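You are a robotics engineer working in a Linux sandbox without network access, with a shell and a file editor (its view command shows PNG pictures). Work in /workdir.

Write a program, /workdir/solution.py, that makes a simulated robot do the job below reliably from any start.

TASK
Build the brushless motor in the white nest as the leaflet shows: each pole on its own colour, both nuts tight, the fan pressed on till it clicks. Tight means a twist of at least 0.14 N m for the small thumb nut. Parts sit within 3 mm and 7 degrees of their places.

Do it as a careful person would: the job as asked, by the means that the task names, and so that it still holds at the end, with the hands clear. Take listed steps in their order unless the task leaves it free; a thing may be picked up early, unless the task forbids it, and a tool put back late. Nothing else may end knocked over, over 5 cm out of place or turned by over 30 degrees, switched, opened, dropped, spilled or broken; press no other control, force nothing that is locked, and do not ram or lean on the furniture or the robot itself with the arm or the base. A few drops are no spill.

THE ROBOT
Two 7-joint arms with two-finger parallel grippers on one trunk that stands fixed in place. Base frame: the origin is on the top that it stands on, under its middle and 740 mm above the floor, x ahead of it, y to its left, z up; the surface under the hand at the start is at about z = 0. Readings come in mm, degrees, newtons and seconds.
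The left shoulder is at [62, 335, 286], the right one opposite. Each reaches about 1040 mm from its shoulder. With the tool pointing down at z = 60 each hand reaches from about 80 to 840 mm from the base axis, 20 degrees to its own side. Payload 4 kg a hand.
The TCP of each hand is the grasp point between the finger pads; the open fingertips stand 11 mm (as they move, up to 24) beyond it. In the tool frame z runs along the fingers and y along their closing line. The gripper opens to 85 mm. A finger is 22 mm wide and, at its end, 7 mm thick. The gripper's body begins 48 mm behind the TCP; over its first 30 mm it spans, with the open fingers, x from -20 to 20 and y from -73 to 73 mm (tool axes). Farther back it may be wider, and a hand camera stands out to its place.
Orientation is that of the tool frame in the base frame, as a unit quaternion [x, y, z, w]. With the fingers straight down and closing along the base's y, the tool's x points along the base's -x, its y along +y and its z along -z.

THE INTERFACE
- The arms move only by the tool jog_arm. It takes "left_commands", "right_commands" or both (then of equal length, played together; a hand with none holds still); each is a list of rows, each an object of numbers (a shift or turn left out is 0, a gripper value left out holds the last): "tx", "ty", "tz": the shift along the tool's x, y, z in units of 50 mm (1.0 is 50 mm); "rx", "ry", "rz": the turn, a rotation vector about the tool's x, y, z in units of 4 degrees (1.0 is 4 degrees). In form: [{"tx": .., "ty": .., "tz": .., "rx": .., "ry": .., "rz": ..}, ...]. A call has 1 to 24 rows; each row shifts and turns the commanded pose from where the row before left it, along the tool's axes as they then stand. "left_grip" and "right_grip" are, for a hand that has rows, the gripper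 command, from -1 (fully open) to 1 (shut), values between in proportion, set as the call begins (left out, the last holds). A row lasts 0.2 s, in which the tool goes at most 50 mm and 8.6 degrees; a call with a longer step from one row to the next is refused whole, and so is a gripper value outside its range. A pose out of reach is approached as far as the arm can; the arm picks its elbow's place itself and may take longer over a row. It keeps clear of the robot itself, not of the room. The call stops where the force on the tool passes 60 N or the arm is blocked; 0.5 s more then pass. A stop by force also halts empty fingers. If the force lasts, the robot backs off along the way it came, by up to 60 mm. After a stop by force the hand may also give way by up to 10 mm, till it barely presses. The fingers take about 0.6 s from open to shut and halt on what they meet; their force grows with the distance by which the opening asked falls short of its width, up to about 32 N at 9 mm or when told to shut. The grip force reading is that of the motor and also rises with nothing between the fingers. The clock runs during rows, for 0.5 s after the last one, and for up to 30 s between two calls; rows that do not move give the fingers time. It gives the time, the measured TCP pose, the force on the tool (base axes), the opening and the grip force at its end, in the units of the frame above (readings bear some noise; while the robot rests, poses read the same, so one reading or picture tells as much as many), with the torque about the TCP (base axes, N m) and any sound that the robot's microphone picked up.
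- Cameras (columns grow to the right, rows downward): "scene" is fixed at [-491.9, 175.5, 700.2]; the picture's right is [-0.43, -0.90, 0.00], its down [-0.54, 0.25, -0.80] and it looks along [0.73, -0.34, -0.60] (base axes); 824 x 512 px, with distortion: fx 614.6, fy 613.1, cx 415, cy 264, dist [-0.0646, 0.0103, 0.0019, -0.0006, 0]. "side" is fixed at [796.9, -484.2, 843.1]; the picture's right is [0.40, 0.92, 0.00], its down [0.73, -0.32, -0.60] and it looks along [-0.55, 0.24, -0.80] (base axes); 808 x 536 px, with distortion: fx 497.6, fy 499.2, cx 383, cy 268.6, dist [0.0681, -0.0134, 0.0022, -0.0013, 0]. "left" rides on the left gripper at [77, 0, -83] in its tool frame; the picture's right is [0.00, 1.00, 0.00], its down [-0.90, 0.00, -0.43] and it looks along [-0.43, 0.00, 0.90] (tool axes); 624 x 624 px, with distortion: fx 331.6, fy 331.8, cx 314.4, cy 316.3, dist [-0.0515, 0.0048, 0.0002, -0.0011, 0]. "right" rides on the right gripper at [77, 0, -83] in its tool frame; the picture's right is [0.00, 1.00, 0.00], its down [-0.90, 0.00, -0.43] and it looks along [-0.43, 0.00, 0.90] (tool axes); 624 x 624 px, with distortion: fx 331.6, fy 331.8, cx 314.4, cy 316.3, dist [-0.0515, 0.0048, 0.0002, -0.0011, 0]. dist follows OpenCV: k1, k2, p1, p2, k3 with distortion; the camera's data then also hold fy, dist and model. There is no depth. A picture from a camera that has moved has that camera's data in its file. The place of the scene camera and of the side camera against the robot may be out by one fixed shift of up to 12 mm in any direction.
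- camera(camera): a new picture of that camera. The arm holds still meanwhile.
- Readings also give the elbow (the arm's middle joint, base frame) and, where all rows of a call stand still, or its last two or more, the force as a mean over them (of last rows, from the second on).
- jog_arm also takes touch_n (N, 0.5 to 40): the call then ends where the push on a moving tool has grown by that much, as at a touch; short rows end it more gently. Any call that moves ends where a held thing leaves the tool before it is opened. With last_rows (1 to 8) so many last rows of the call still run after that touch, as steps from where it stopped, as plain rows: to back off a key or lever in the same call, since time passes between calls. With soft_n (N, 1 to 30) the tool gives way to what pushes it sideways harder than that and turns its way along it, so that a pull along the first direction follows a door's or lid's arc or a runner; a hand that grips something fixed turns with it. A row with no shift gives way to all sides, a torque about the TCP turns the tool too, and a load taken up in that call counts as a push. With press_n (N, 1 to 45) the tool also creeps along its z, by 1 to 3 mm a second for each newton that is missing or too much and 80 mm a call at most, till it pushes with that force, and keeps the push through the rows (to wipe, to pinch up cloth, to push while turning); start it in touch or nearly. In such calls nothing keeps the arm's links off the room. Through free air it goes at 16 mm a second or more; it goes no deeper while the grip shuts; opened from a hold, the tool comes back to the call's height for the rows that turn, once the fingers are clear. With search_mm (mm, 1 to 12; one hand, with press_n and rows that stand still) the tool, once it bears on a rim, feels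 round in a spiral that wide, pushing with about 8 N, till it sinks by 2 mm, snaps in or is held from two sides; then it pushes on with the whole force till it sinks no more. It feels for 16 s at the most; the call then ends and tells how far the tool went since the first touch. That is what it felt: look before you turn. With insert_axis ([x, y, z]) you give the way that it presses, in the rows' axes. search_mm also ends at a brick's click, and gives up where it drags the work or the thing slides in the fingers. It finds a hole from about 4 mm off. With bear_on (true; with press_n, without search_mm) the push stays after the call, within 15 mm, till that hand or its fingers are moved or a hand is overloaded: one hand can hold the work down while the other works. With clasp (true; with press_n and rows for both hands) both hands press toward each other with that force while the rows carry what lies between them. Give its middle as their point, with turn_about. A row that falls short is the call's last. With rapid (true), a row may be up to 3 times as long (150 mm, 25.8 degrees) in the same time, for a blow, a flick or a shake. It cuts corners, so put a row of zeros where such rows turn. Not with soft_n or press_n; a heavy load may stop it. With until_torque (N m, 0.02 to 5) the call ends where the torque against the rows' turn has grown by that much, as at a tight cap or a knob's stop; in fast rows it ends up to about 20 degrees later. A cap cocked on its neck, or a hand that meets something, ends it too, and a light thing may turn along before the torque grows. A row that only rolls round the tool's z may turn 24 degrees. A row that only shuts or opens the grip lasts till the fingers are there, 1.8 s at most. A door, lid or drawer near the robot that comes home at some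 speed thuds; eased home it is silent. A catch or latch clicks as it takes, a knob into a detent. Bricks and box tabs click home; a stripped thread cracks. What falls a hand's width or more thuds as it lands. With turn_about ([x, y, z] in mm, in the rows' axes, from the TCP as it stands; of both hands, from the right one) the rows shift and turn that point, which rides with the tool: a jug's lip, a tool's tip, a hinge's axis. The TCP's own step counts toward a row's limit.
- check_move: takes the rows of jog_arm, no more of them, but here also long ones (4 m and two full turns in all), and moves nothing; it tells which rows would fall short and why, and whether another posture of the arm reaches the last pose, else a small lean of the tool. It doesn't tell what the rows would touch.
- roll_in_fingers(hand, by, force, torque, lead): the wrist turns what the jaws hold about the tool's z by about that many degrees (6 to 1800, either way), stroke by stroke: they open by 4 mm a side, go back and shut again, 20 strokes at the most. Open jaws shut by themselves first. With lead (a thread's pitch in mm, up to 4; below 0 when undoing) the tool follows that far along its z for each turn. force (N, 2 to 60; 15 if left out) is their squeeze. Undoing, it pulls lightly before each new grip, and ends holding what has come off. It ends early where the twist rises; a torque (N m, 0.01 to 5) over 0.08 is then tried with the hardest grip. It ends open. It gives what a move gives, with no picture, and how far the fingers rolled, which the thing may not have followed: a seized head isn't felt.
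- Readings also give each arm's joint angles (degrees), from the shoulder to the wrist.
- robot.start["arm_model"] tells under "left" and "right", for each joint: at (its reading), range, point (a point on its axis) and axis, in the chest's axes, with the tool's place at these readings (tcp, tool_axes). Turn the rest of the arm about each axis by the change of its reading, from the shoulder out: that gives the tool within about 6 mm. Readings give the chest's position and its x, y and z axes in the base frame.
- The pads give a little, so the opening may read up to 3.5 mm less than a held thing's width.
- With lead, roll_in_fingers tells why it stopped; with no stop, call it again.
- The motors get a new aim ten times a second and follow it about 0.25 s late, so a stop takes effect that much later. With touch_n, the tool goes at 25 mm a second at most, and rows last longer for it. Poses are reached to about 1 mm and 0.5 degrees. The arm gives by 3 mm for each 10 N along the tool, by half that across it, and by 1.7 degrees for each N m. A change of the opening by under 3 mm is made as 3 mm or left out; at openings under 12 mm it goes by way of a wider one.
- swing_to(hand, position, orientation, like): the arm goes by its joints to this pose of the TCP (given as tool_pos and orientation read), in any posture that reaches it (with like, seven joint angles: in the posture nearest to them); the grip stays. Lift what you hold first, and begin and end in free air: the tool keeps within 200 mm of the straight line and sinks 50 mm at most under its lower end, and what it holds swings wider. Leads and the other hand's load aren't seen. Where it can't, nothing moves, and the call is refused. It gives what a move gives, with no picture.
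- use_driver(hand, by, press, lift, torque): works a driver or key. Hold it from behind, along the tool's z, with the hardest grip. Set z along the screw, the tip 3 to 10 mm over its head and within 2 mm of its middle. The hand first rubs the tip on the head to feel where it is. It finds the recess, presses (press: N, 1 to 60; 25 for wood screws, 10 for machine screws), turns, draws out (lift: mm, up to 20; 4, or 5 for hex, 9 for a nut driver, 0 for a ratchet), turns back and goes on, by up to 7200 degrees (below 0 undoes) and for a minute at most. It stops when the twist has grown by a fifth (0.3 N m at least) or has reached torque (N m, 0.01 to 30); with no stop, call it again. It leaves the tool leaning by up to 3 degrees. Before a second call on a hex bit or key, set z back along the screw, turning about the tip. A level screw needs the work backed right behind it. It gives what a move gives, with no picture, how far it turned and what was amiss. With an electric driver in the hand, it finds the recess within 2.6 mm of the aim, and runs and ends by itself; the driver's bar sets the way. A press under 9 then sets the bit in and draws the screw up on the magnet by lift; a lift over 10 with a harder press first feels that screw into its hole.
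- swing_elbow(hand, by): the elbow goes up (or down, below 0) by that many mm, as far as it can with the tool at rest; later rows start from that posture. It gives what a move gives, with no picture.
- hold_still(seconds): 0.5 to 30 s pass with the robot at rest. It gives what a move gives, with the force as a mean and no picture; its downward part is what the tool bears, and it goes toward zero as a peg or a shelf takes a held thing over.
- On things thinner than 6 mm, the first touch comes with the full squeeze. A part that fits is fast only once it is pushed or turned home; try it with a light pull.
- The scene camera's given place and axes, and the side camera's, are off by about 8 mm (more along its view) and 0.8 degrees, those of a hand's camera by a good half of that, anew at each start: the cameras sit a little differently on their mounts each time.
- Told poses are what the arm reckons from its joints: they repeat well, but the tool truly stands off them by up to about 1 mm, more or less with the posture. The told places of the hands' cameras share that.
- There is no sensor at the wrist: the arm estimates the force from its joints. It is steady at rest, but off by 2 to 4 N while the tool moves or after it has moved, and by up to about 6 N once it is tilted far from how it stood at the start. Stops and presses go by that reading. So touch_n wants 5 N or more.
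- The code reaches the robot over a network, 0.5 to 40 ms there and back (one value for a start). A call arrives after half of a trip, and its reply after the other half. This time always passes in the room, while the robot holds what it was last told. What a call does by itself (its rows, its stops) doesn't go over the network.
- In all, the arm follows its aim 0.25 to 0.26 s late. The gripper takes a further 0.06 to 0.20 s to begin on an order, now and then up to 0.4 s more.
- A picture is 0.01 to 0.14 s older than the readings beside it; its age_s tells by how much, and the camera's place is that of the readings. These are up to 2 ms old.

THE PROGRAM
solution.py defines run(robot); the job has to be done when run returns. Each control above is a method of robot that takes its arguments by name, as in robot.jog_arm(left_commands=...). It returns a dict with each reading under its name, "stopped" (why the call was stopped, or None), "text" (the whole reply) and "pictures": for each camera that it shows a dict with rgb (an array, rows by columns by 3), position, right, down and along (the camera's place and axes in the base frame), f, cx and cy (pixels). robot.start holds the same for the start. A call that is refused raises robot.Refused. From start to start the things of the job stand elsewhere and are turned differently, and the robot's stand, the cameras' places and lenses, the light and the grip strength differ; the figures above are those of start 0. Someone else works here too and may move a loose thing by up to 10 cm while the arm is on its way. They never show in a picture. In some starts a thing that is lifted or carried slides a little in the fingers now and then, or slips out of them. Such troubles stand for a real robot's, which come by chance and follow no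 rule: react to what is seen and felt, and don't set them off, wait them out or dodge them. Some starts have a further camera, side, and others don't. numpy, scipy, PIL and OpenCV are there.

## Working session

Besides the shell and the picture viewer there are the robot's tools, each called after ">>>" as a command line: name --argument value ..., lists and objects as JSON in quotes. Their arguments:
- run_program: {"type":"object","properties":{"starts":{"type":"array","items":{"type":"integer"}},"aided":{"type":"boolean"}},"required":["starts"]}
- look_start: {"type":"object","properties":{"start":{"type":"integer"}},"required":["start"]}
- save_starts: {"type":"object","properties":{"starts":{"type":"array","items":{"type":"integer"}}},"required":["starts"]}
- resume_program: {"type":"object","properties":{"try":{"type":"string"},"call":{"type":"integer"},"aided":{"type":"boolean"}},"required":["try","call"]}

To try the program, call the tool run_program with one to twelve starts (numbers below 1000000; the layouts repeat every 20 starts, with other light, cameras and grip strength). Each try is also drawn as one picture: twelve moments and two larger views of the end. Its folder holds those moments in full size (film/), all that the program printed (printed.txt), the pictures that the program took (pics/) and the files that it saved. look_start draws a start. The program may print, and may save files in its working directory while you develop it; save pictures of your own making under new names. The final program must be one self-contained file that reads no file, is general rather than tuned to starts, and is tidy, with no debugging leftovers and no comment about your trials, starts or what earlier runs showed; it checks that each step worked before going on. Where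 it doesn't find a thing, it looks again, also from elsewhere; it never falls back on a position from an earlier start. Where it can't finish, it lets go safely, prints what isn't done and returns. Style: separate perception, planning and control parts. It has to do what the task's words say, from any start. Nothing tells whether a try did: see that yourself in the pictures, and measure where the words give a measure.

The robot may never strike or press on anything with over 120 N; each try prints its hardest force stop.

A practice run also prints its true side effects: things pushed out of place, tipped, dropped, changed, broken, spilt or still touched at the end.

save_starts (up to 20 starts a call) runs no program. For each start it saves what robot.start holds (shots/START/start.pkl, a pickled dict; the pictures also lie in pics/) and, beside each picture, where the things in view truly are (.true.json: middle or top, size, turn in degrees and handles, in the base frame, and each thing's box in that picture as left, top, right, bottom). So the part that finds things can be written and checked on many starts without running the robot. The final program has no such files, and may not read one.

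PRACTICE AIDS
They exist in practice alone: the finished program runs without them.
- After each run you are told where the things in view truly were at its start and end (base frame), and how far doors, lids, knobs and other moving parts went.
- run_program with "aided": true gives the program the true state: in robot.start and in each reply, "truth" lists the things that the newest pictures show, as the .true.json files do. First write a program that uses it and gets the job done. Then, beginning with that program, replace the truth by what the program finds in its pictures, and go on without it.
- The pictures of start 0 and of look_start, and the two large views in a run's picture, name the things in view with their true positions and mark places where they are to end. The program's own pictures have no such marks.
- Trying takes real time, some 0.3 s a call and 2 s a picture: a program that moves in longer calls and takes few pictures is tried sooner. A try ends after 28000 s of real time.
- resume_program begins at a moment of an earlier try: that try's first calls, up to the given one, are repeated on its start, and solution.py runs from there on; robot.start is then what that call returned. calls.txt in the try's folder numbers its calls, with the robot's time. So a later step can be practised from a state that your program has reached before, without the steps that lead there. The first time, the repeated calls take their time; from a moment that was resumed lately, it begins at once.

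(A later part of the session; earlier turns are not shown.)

```bash
cd /workdir; ls; wc -l src/*.py; cat dev/build.py; cat dev/sol_trial.py; cat dev/trial.py
```

```text
dev
pics
runs
shots
solution.py
src
start0
tmp
  162 src/a_base.py
  252 src/b_vision.py
  227 src/c_models.py
  245 src/c_search.py
  435 src/d_plan.py
  129 src/e_control.py
  279 src/f_job.py
 1729 total
import glob, sys
src = ''.join(open(f).read() for f in sorted(glob.glob('/workdir/src/*.py')))
open('/workdir/dev/core.py', 'w').write(src.rstrip() + '\n')
if len(sys.argv) > 1 and sys.argv[1] == 'final':
    open('/workdir/solution.py', 'w').write(src.rstrip() + '\n')
import sys
sys.path.insert(0, '/workdir/dev')
from trial import *
def run(robot):
    Trial(robot).go()
"""Runs core.Job with logs; the job itself never sees the truth."""
from dbg import *
import core, sys, re, time, copyreg, traceback
sys.path.insert(0, '/workdir/tmp')
ALL = {k.name: k for k in vars(core).values() if isinstance(k, Kind)} | {k.name: k for k in KINDS}
def kind_named(n): return ALL[n]
copyreg.pickle(Kind, lambda k: (kind_named, (k.name,)))
class Spy(Counter):
    t = 0
    def __getattr__(s, name):
        f = Counter.__getattr__(s, name)
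        def call(**k):
            r = f(**k)
            if name != 'camera':
                s.t = r['time_s']
                side = k.get('hand') or ('left' if 'left_commands' in k else 'right')
                opts = {a: (round(v, 2) if isinstance(v, float) else v) for a, v in k.items() if not a.endswith('commands') and a not in ('hand', 'position', 'orientation', 'like')}
                line = f"{s.n} {name[:5]} {side[0]} {opts or ''} at {np.array(r[side + '_tool_pos'])} F {np.array(r[side + '_wrist_force'])} w {r[side + '_gripper_width']} t {r['time_s']} {(r['stopped'] or '')[:90]} {r.get('heard') or ''}"
                with open('moves.txt', 'a') as o: print(line, file=o)
                if r.get('heard') or (r['stopped'] and 'touch_n' not in k): log('  !', line[:260])
            return r
        return call
def near_truth(spy, thing):
    key = thing.kind.name.split(); c = [t for t in spy.truth or [] if key[-1] in t['name'] and (key[-1] not in ('pole', 'flange') or key[0] in t['name'])]
    return min(c, key=lambda t: norm(np.array(t['centre']) - thing.middle), default=None)
def vs_truth(spy, thing):
    t = near_truth(spy, thing)
    if t is None: return ''
    dy = wrap(t['yaw'] - thing.pose.yaw, thing.kind.period) if thing.kind.period >= 30 and thing.stands else 0
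    return f"truth-est {(np.array(t['centre']) - thing.middle).round(1)} dyaw {dy:.0f} tilt {t['tilt']:.0f}"
class Trial:
    def __init__(s, robot, state=None, cls=Job):
        s.spy = spy = Spy(robot); s.shots = []; s.fits = []; s.t0 = time.time()
        if state:
            st = pickle.load(open(state, 'rb')); s.job = st['job']; s.job.__class__ = cls; spy.n = st['n']; s.job.robot = spy
            for h in s.job.hands: h.robot = spy
        else: s.job = cls(spy)
        look = Hand.look
        def spy_look(h):
            v = look(h); v.n = spy.n; v.side = h.side; v.truth = spy.truth; s.shots.append(v); return v
        Hand.look = spy_look
        fit0 = core.fit_pose; s.quiet = 0
        def spy_fit(model, pose, views, *a, **k):
            f = fit0(model, pose, views, *a, **k)
            if not s.quiet and len(views) == 1:
                v = views[0]; name = ([q.name for q in ALL.values() if q.model is model] + ['model'])[0]
                who = sys._getframe(1).f_code.co_name
                s.fits.append(dict(n=v.n, name=name, who=who, start=pose, pose=f.pose, score=f.score, length=f.length, hiders=k.get('hiders', ())))
                if who != 'fit_thing' and who != '<listcomp>':
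                    log(f'    {v.n} {who} {name}: {((f.pose.p - pose.p) @ upright((0,0,0), v.tool.yaw).R).round(1)} {wrap(f.pose.yaw - pose.yaw):.1f}deg s{f.score:.2f} l{f.length:.0f}')
            return f
        core.fit_pose = spy_fit
        ft = core.fit_thing
        def spy_ft(thing, views, *a, **k):
            f = ft(thing, views, *a, **k)
            if not s.quiet: log(f'    {views[0].n} look {thing.kind.name}: {(f.pose.p - thing.pose.p).round(1)} {norm(rotvec(f.pose.R @ thing.pose.R.T)):.0f}deg s{f.score:.2f} l{f.length:.0f}', vs_truth(spy, Thing(thing.kind, f.pose)))
            return f
        core.fit_thing = spy_ft
        def wrap_method(owner, name, before=None, after=None, quiet=False):
            if not hasattr(owner, name): return
            f = getattr(owner, name)
            def g(*a, **k):
                if before: before(*a, **k)
                s.quiet += quiet
                try: r = f(*a, **k)
                finally: s.quiet -= quiet
                if after: after(r, *a, **k)
                return r
            setattr(owner, name, g)
        s.wrap = wrap_method
        wrap_method(Scene, 'find_parts', quiet=True, after=lambda r, sc, v: log('parts', spy.n, 'missing', [k.name for k in r], 'lying', [(t.kind.name, t.middle.round()) for t in sc.loose if not t.stands]))
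        wrap_method(Scene, 'find_nest_and_leaflet', quiet=True)
        wrap_method(Job, 'calibrate', after=lambda r, j, h, v: log('calib', h.side, h.nest.p.round(1), (h.mount.true.p - h.mount.told.p).round(1), len(r)))
        wrap_method(core, 'plan_carry', after=lambda p, *a: p and log(f"--- {spy.n} t{spy.t:.0f} {p.thing.kind.name} {p.hand.side[0]} {p.thing.middle.round()} " + ('' if p.seat else f'-> stop {p.pose.p.round()} tilt {p.pose.tilt:.0f} ') + f"pitch {p.grip.pitch} w{p.grip.pinch.width}/{p.grip.opening:.0f} c{p.cost:.0f}"))
        wrap_method(Job, 'carry', before=lambda j, seats: s.save())
        wrap_method(Job, 'recover', before=lambda j: (s.save(), log('RECOVER', spy.n)))
        wrap_method(Hand, 'close_on', after=lambda r, h, w: log(f'    {spy.n} width {h.opening}'))
        s.goal = None
        wrap_method(Job, 'lower', before=lambda j, h, seat, tool, *a: setattr(s, 'goal', tool), after=lambda *a: setattr(s, 'goal', None))
        wrap_method(Hand, 'feel_down', after=lambda r, h, *a, **k: log(f"    {spy.n} feel {'hit' if r else 'free'} {((h.pose.p - s.goal.p) @ upright((0,0,0), h.pose.yaw).R).round(1) if s.goal else h.pose.p} F{h.force.round()}"))
        wrap_method(Hand, 'push_to', after=lambda r, h, g, *a, **k: log(f"    {spy.n} pushed {(h.pose.p - g.p).round(1)} F{h.force.round()}"))
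        wrap_method(Hand, 'roll', after=lambda r, h, *a, **k: log(f"    {spy.n} roll z {h.pose.p[2]:.1f} {r[:60]}"))
        wrap_method(Job, 'check_seat', after=lambda r, j, h, part, *a: log('    seat', vs_truth(spy, part)))
        core.print = lambda *a: (log('PRINT', spy.n, *a), print(spy.n, *a))
    def save(s):
        j = s.job; j.robot = None
        keep = [h.reply for h in j.hands]
        for h in j.hands: h.robot = None; h.reply = {k: v for k, v in h.reply.items() if k != 'pictures'}
        os.makedirs('st', exist_ok=True); pickle.dump(dict(job=j, n=s.spy.n), open(f'st/{s.spy.n}.pkl', 'wb'))
        j.robot = s.spy
        for h, r in zip(j.hands, keep): h.robot = s.spy; h.reply = r
    def end(s):
        for v in s.shots: v._clear = None; v.__dict__.pop('paints', None)
        pickle.dump(dict(shots=s.shots, fits=s.fits), open('shots.pkl', 'wb'))
        log(f'END {s.spy.n} t{s.spy.t:.0f} real {time.time() - s.t0:.0f}')
    def go(s, f=None):
        try: (f or s.job.build)()
        except Exception: log(traceback.format_exc()); print('CRASH')
        s.end()
```

```bash
cd /workdir; cat src/f_job.py
```

```text
# ======================================================================================
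# The job
# ======================================================================================

POST_HEIGHT = 340.0
# Where a hand looks over the bench from: distance and bearing from its shoulder, and its turn.
POSTS = ((200, 80, 60), (260, 0, 60), (200, 0, 90), (420, -40, 0), (260, 20, -90), (200, -60, -60), (200, -120, -90))
# Where it looks at the nest from: shift to the side, height and turn.
NEST_POSTS = ((0, 230, 0), (0, 130, -75), (45, 130, 0), (0, 90, 0), (-45, 130, 0), (0, 130, 75))
# The shifts to try, in this order, where a part catches on the way into its seat.
SHIFTS = [np.zeros(3)] + [radius * heading(angle + 45 * ring) for ring, radius in enumerate((0.9, 1.3, 2.0))
                          for angle in (0, 180, 90, 270)]
NUT_TORQUE, NUT_LEAD = 0.2, 0.8
MOST_TROUBLES = 14


class Job:
    def __init__(self, robot):
        self.robot = robot
        self.hands = [Hand(robot, side) for side in ("left", "right")]
        self.scene = Scene([hand.arm.shoulder for hand in self.hands])
        self.steps = [list(seats) for seats in STEPS]
        self.busy = self.hands[0]
        self.surveys = 0

    def build(self):
        """Works through the leaflet; after any trouble it looks again and goes on from there."""
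        for troubles in range(MOST_TROUBLES):
            try:
                if troubles:
                    self.recover()
                self.get_ready()
                while self.steps:
                    self.carry(self.steps[0])
                    self.steps = [seats for seats in self.steps if seats]
                break
            except (Trouble, self.robot.Refused) as trouble:
                print("Trouble:", trouble)
        self.stand_clear()
        left = [seat.kind.name for seats in self.steps for seat in seats]
        print("Not done: " + ", ".join(left) if left else "The motor is built.")

    # ---- Looking over the bench ----

    def post(self, hand, radius, azimuth, turn=0.0):
        azimuth, turn = azimuth * hand.arm.sign, turn * hand.arm.sign
        return pointing_down(hand.arm.shoulder + radius * heading(azimuth), azimuth + 180 + turn, 10).at_height(POST_HEIGHT)

    def nest_post(self, hand, aside, height, turn):
        yaw = bearing_of(self.scene.nest.p - hand.arm.shoulder) + 180
        return pointing_down(self.scene.nest.p + height * UP + aside * heading(yaw + 90), yaw + turn)

    def park(self, hand):
        hand.travel(self.scene, self.post(hand, 280, 100))

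    def use(self, hand):
        """Only one hand is over the bench at a time."""
        if self.busy is not hand:
            self.park(self.busy)
        self.busy = hand

    def look_from(self, hand, poses):
        self.use(hand)
        hand.set_opening(0)
        views = []
        for pose in poses:
            with contextlib.suppress(NoWay):
                hand.travel(self.scene, pose)
                views.append(hand.look())
        return views

    def in_turn(self):
        return sorted(self.hands, key=lambda hand: hand is not self.busy)

    def survey(self):
        """Pictures of the whole bench, each time from slightly different places."""
        shift = (0, 12, -12, 6, -6)[self.surveys % 5]
        self.surveys += 1
        views = []
        for hand in self.in_turn():
            poses = [self.post(hand, radius, azimuth + shift, turn) for radius, azimuth, turn in POSTS]
            if hand.nest is not None:
                poses.append(self.nest_post(hand, 0, 200, -60 * hand.arm.sign))
            views += self.look_from(hand, poses[::-1] if hand is self.busy and hand.nest else poses)
        return views

    def calibrate(self, hand, views):
        """Finds how the hand's camera truly sits, and with it the nest; gives the new pictures."""
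        near = self.look_from(hand, [self.nest_post(hand, *post) for post in NEST_POSTS])
        views = near + [view for view in views if view.mount is hand.mount and view.shows(self.scene.nest @ circle(40, NEST_TOP))]
        hand.mount.true = hand.mount.told
        fit = fit_pose(NEST.model, self.scene.nest, views, reaches=(20, 14, 10, 8, 8, 8, 5), mount_freedom=(9, 9, 9, 0.5, 0.5, 0.5))
        if len(near) < 4 or fit.score < 0.6:
            raise Trouble("the pictures of the nest do not agree")
        hand.nest = self.scene.nest = fit.pose
        return near

    def get_ready(self):
        """Finds out where everything is."""
        scene = self.scene
        if scene.bare is None:
            for hand in self.hands:
                hand.move(hand.aim.at_height(max(POST_HEIGHT, hand.aim.p[2])))
            self.use(self.hands[1])
        views = self.survey()
        if scene.bare is None:
            scene.find_nest_and_leaflet(views)
            if scene.nest is None or scene.leaflet is None:
                raise Trouble("the nest or the leaflet was not found")
            for hand in self.in_turn():
                views += self.calibrate(hand, views)[:1]
            scene.find_nest_and_leaflet(views, keep_nest=True)
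        if scene.find_parts(views) and self.surveys == 1:
            scene.find_parts(views + self.survey())

    # ---- Taking a part and setting it down ----

    def carry(self, seats):
        """Brings a part into one of these seats, by way of free places where need be."""
        for _ in range(8):
            plan = plan_carry(self.scene, self.hands, self.busy, seats)
            if plan is None:
                raise Trouble(f"no {seats[0].kind.name} was found that a hand can take")
            if not self.approach(plan.hand, plan.thing, plan.grip):
                continue
            self.take(plan.hand, plan.thing, plan.grip)
            if plan.seat is None:
                self.set_down(plan.hand, plan.pose)
            else:
                self.fit(plan.hand, plan.seat, plan.pose)
                seats.remove(plan.seat)
                return
        raise Trouble(f"the {seats[0].kind.name} would not come into a good grip")

    def approach(self, hand, thing, grip):
        """Goes near a thing and looks at it; tells whether it lies as the plan took it to."""
        self.use(hand)
        hand.set_opening(grip.opening)
        hand.travel(self.scene, grip.approach(thing))
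        view = hand.look()
        hiders = self.scene.in_front(thing, view)
        fit = fit_thing(thing, [view], hiders, (12, 8, 5, 3, 2), 0.3)
        if fit.score < 0.45 or fit.length < 30:
            raise Trouble(f"the {thing.kind.name} is not where it was")
        before, thing.pose = thing.pose, fit.pose
        if thing.kind is RING:
            thing.pose = fit.pose @ upright((0, 0, 0), tab_turn(view, fit.pose))
        return norm(thing.pose.p - before.p) < 5 and norm(rotvec(thing.pose.R @ before.R.T)) < 8

    def take(self, hand, thing, grip):
        tool = grip.tool(thing)
        hand.move(grip.approach(thing))
        if not hand.move(tool.raised(3), 10, touch_n=8):
            raise Trouble(f"the fingers met something near the {thing.kind.name}")
        hand.home_in(tool)
        if not hand.close_on(grip.pinch.width):
            raise Trouble(f"the fingers did not close on the {thing.kind.name}")
        hand.load = grip.held(thing, hand.pose)
        self.scene.loose.remove(thing)
        self.measure_load(hand, hand.look(), lifted=False)
        hand.move(hand.aim.raised(35 if thing.kind is ROTOR else 14))

    def measure_load(self, hand, view, lifted):
        """Finds how the part sits in the fingers: closing shifts it sideways, and later it may sink."""
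        load, tool = hand.load, view.tool
        axes = upright((0, 0, 0), tool.yaw).R
        freedom = (0.15, 0.1, 3, 0, 0, 0.3) if lifted else (2, 0.5, 0.1, 0, 0, 2)
        fit = fit_pose(load.kind.model, tool @ load.pose, [view], freedom, (8, 6, 4, 2.5, 2), axes=axes)
        if fit.score > 0.35:
            load.pose = tool.inv @ fit.pose

    def set_down(self, hand, pose):
        """Sets the held part down on the mat."""
        hand.travel(self.scene, hover_pose(self.scene, hand.load, pose))
        self.measure_load(hand, hand.look(), lifted=True)
        hand.home_in((pose @ hand.load.pose.inv).raised(5))
        if not hand.feel_down(12, step=1.0):
            raise Trouble(f"the {hand.load.kind.name} did not touch the mat")
        hand.move(hand.pose.raised(0.5))
        self.scene.loose.append(Thing(hand.load.kind, landing(hand.load.kind, pose)))
        depth = fingertip(0) - (hand.load.points[:, 2].min() - 8)
        hand.release(12)
        hand.move(hand.aim @ Pose((0, 0, -depth)), 15)

    # ---- Fitting a part ----

    def fit(self, hand, seat, pose):
        """Puts the held part into its seat, makes it fast and checks it."""
        scene, kind = self.scene, seat.kind
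        hand.travel(scene, hover_pose(scene, hand.load, pose))
        view = hand.look()
        self.measure_load(hand, view, lifted=True)
        nest = scene.nest_in(view, hand.nest, Thing(kind, view.tool @ hand.load.pose))
        part = Thing(kind, nest @ scene.nest.inv @ pose)
        rest = hand.force[2]
        self.lower(hand, seat, part.pose @ hand.load.pose.inv, nest, rest)
        if kind is NUT:
            self.tighten(hand)
        else:
            hand.move(hand.pose.raised(0.5))
            hand.release(6)
        scene.built.append(part)
        self.rise(hand)
        if kind in (BEARING, FAN):
            self.press_home(hand, part)
            self.rise(hand)
        self.check_seat(hand, part)

    def lower(self, hand, seat, tool, nest, rest):
        """Lowers the held part to a tool pose, feeling about where it catches on the way."""
        height = seat.entry + 3
        if seat.kind in POLES.values() and seat.entry > seat.play > 6:
            outward = 1.5 * nest.R @ seat.pose.R[:, 0]
            hand.home_in(tool.shifted(outward).raised(height))
            hand.feel_down(height - 16)
            height = hand.pose.p[2] - tool.p[2]
        for shift in SHIFTS:
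            hand.home_in(tool.shifted(shift).raised(height))
            hand.feel_down(height + 3)
            if seat.kind is BEARING:
                hand.push_to(tool.shifted(shift), 22, rest)
            height = hand.pose.p[2] - tool.p[2]
            if height < seat.play:
                return
            hand.move(hand.pose.raised(2))
            height += 1
        raise Trouble(f"the {seat.kind.name} does not go into its seat")

    def tighten(self, hand):
        """Runs the nut that is between the fingers down its stud till it is tight."""
        for _ in range(6):
            if "torque" in hand.roll(by=1800, lead=NUT_LEAD, torque=NUT_TORQUE):
                return
        raise Trouble("the nut does not get tight")

    def press_home(self, hand, part):
        """Presses the bearing down with a fingertip on each side of the shaft, or the fan by its hub."""
        hand.set_opening(10 if part.kind is BEARING else 0)
        tool = Pose(part.pose @ (0, 0, part.kind.height + fingertip(hand.opening)), hand.aim.R)
        height = hand.aim.p[2] - tool.p[2]
        hand.home_in(tool.raised(min(height - 3, 26 if part.kind is BEARING else 8)))
        rest = hand.force[2]
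        hand.feel_down(hand.aim.p[2] - tool.p[2] + 3)
        hand.push_to(tool, 45, rest)

    def rise(self, hand):
        """Takes the fingers straight up till they are clear of the motor."""
        top = max(thing.points[:, 2].max() for thing in self.scene.fixtures()[:1] + self.scene.built)
        hand.move(hand.pose.at_height(max(hand.pose.p[2] + 5, top + fingertip(0) + 12)), 15)

    def check_seat(self, hand, part):
        view = hand.look()
        fit_pose(part.kind.model, part.pose, [view], (2, 2, 0.3, 0, 0, 3), hiders=self.scene.in_front(part, view))

    # ---- Getting out of trouble ----

    def recover(self):
        """Frees the working hand and takes it up, so that the bench can be looked over again."""
        hand = self.busy
        hand.jog([{}, {}])
        if hand.load is None:
            hand.set_opening(max(hand.opening + 4, min(hand.width + 6, hand.opening + 18)))
        lowest = hand.pose.p[2] - fingertip(0) - (0 if hand.load is None else hand.load.kind.height)
        hand.move(hand.pose.raised(max(125 - lowest, 0)), 15)
        if hand.load is not None:
            pose = plan_aside(self.scene, hand)
            if pose is None:
                raise Trouble(f"there is no free place for the {hand.load.kind.name}")
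            self.set_down(hand, pose)

    def stand_clear(self):
        with contextlib.suppress(Trouble, self.robot.Refused):
            if self.steps:
                self.recover()
            self.park(self.busy)


def run(robot):
    Job(robot).build()
```

```bash
cd /workdir; cat src/e_control.py; cat src/a_base.py
```

```text
# ======================================================================================
# Control: one hand's moves
# ======================================================================================

class Trouble(Exception):
    """A step did not go as planned; the job looks again and goes on from what it finds."""


class NoWay(Trouble):
    """No clear way leads to a pose."""


class Hand:
    """Moves one arm and its gripper, and keeps its latest readings."""

    def __init__(self, robot, side):
        self.robot, self.side = robot, side
        self.arm = Kinematics(robot.start, side)
        self.mount = Mount(self.arm.tool.inv @ camera_pose(robot.start["pictures"][side]))
        self.load = None            # the held thing, with its pose in the tool frame
        self.width = 0.0            # the opening at which it was gripped
        self.nest = None            # where this arm's readings and camera put the nest
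        self.aim = None
        self.read(robot.start)

    def read(self, reply):
        self.reply = reply
        self.pose = Pose(reply[self.side + "_tool_pos"],
                         Rotation.from_quat(reply[self.side + "_orientation"]).as_matrix())
        self.force = np.array(reply[self.side + "_wrist_force"], float)
        self.opening = float(reply[self.side + "_gripper_width"])
        self.joints = np.array(reply[self.side + "_joint angles"], float)
        if reply["stopped"] or self.aim is None or norm(self.aim.p - self.pose.p) > 2:
            self.aim = self.pose
        if self.load is not None and self.opening < max(self.width - 5, 1.5):
            name, self.load = self.load.kind.name, None
            raise Trouble(f"the {name} slipped out of the fingers")
        return not reply["stopped"]

    def look(self):
        return View(self.robot.camera(camera=self.side)["pictures"][self.side], self.mount, self.pose, self.opening)

    def swing(self, goal, joints, halvings=2):
        """Goes to a pose by the joints, in halves if the robot finds no way; tells whether it got there."""
        try:
            reply = self.robot.swing_to(hand=self.side, position=goal.p.tolist(), like=joints.tolist(),
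                                        orientation=Rotation.from_matrix(goal.R).as_quat().tolist())
        except self.robot.Refused as refusal:
            if not halvings:
                self.arm.refused.append(joints)
                raise NoWay(refusal) from refusal
            middle = (self.joints + joints) / 2
            return self.swing(self.arm.forward(middle)[0], middle, halvings - 1) and self.swing(goal, joints, halvings - 1)
        self.aim = goal
        return self.read(reply)

    def jog(self, rows, grip=None, **options):
        if grip is not None:
            options[self.side + "_grip"] = grip
        return self.read(self.robot.jog_arm(**{self.side + "_commands": rows}, **options))

    def move(self, goal, step=30.0, **options):
        """Goes straight to a pose; tells whether it got there without a stop."""
        start = self.aim
        turn = rotvec(start.R.T @ goal.R)
        count = int(min(24, max(1, np.ceil(norm(goal.p - start.p) / step), np.ceil(norm(turn) / 6))))
        rows = []
        for k in range(count):
            shift = (goal.p - start.p) @ start.R @ rot(*(turn * k / count)) / count
            rows.append(dict(zip(("tx", "ty", "tz", "rx", "ry", "rz"), np.r_[shift / 50, turn / count / 4].tolist())))
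        self.aim = goal
        return self.jog(rows, **options)

    def feel_down(self, depth, force=6.0, step=1.5):
        """Goes down by at most `depth`; tells whether something was touched on the way."""
        return not self.move(self.aim.raised(-depth), step, touch_n=force)

    def home_in(self, goal):
        """Comes down on a pose in short steps, taking out what the arm is off sideways."""
        bias = np.zeros(3)
        for height in (3.0, 1.5, 0.0):
            self.move(goal.raised(height).shifted(bias))
            bias += 0.4 * (goal.p - self.pose.p) * (1, 1, 0)

    def push_to(self, goal, force, rest):
        """Pushes straight down on a pose till it bears `force` more than `rest`, there or on the way."""
        for _ in range(40):
            missing = force - (self.force[2] - rest)
            if missing < 1 or self.pose.p[2] < goal.p[2] - 3:
                break
            off = (goal.p - self.pose.p) * (1, 1, 0)
            self.move(self.aim.shifted(0.4 * off).raised(-np.clip(0.3 * missing, 1, 3.5)))

    def set_opening(self, opening):
        self.jog([{}], grip=float(np.clip(1 - opening / 42.5, -1, 1)))

    def close_on(self, width):
        """Grips with full force; tells whether the fingers met something of that width."""
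        self.set_opening(max(width - 14, 0))
        self.width = self.opening
        return max(width - 4.5, 1.5) < self.opening < width + 2.5

    def roll(self, **options):
        """Turns what is between the fingers and leaves them open; tells why it stopped."""
        self.load = self.aim = None
        self.read(self.robot.roll_in_fingers(hand=self.side, **options))
        return self.reply["stopped"] or ""

    def release(self, extra):
        self.load = None
        self.set_opening(self.opening + extra)

    def travel(self, scene, goal):
        """Goes to a pose by a way that is clear of all known things."""
        load = np.zeros((0, 3)) if self.load is None else self.load.points
        sweeper = Sweeper(self.arm, scene.obstacles(self.arm), self.opening, load)
        legs = plan_way(sweeper, self.pose, self.joints, goal)
        if legs is None:
            self.arm.refused += [self.arm.posture(goal)] * (self.arm.posture(goal) is not None)
            raise NoWay("no clear way was found")
        for pose, joints in legs:
            if joints is None:
                arrived = self.move(pose)
            else:
                arrived = all(self.swing(*leg) for leg in split_swing(self.arm, self.joints, pose, joints))
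            if not arrived:
                raise Trouble("the arm was stopped on its way")


"""Builds the brushless motor in the white nest, step by step as the leaflet shows.

The file has five parts: geometry, perception, planning, control and the job itself.
Lengths are in mm and angles in degrees; places are in the robot's base frame.
"""
import contextlib
import copy
import functools
import heapq
import itertools

import cv2
import numpy as np
from scipy import ndimage
from scipy.spatial.transform import Rotation

# ======================================================================================
# Geometry: poses and simple shapes
# ======================================================================================

UP = np.array([0.0, 0.0, 1.0])


def vec(*values):
    return np.array(values, float)


def norm(v):
    return np.linalg.norm(v, axis=-1)


def wrap(angle, period=360.0):
    return (angle + period / 2) % period - period / 2


def bearing_of(v):
    return float(np.degrees(np.arctan2(v[1], v[0])))


def heading(angle):
    return vec(np.cos(np.radians(angle)), np.sin(np.radians(angle)), 0)


def rot(x=0.0, y=0.0, z=0.0):
    """The matrix of a rotation vector."""
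    return cv2.Rodrigues(np.radians(vec(x, y, z)))[0]


def rotvec(matrix):
    return Rotation.from_matrix(matrix).as_rotvec(degrees=True)


def squared_up(matrix):
    """The rotation nearest to a matrix of rounded numbers."""
    u, _, vt = np.linalg.svd(matrix)
    return u @ vt


class Pose:
    """A place and an orientation; `a @ b` chains poses, `a @ points` moves points."""

    def __init__(self, p=(0, 0, 0), R=None):
        self.p = np.array(p, float)
        self.R = np.eye(3) if R is None else R

    def __matmul__(self, other):
        if isinstance(other, Pose):
            return Pose(self @ other.p, self.R @ other.R)
        return np.asarray(other, float) @ self.R.T + self.p

    @property
    def inv(self):
        return Pose(-self.R.T @ self.p, self.R.T)

    @property
    def yaw(self):
        return bearing_of(self.R[:, 1]) - 90

    @property
    def tilt(self):
        return float(np.degrees(np.arccos(np.clip(self.R[2, 2], -1, 1))))

    def shifted(self, v):
        return Pose(self.p + v, self.R)

    def raised(self, dz):
        return self.shifted(dz * UP)

    def at_height(self, z):
        return self.raised(z - self.p[2])

    def turned(self, R, about):
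        return Pose(about + R @ (self.p - about), R @ self.R)


def upright(p, yaw=0.0):
    return Pose(p, rot(z=yaw))


def pointing_down(p, yaw, pitch=0.0):
    """A tool pose. The hand camera looks towards `yaw`; a positive pitch lifts the camera."""
    return Pose(p, rot(z=yaw) @ rot(y=pitch) @ np.diag([-1.0, 1.0, -1.0]))


def circle(r, z, x=0.0, n=48):
    a = np.arange(n) * 2 * np.pi / n
    return np.c_[x + r * np.cos(a), r * np.sin(a), np.full(n, float(z))]


def cylinder(r, z0, z1, x=0.0, n=48):
    return np.r_[circle(r, z0, x, n), circle(r, z1, x, n)]


def prism(outline, z0, z1):
    return np.array([(x, y, z) for z in (z0, z1) for x, y in outline], float)


def box(x0, x1, y0, y1, z0, z1):
    return prism(list(itertools.product((x0, x1), (y0, y1))), z0, z1)


def loft(*sections, step=8.0):
    """Points on the skin of a body whose sections are rectangles (z, x0, x1, y0, y1)."""
    points = []
    for first, last in itertools.pairwise(sections):
        for z, x0, x1, y0, y1 in np.linspace(first, last, int(abs(last[0] - first[0]) / step) + 2):
            xs, ys = (np.linspace(a, b, int((b - a) / step) + 2) for a, b in ((x0, x1), (y0, y1)))
            points += [(x, y, z) for x in xs for y in ys if x in (x0, x1) or y in (y0, y1) or z == sections[0][0]]
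    return np.array(points)


class Block:
    """A box with rounded upright edges; with neither length nor width it is a cylinder.

    `paint` tells the colours that it shows, where they can be relied on.
    """

    def __init__(self, radius, z0, z1, x=0.0, half=(0, 0), pose=Pose(), paint=0):
        self.radius, self.z0, self.z1, self.half, self.paint = radius, z0, z1, vec(*half), paint
        self.pose = pose @ Pose((x, 0, 0))

    def at(self, pose):
        return Block(self.radius, self.z0, self.z1, 0.0, self.half, pose @ self.pose, self.paint)

    def distance(self, points):
        q = (points - self.pose.p) @ self.pose.R
        beside = np.abs(q[..., :2]) - self.half
        beside = norm(np.maximum(beside, 0)) + np.minimum(beside.max(-1), 0) - self.radius
        above = np.maximum(self.z0 - q[..., 2], q[..., 2] - self.z1)
        return np.hypot(np.maximum(beside, 0), np.maximum(above, 0)) + np.minimum(np.maximum(beside, above), 0)

    @property
    def points(self):
        ring = circle(1.0, 0, n=16) @ rot(z=11.25).T
        ring = self.radius * ring[:, :2] + np.sign(ring[:, :2]) * self.half
        return self.pose @ np.array([(x, y, z) for z in np.linspace(self.z0, self.z1, 4) for x, y in ring])


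def distance_to(blocks, points):
    return np.min([block.distance(points) for block in blocks], 0)
```

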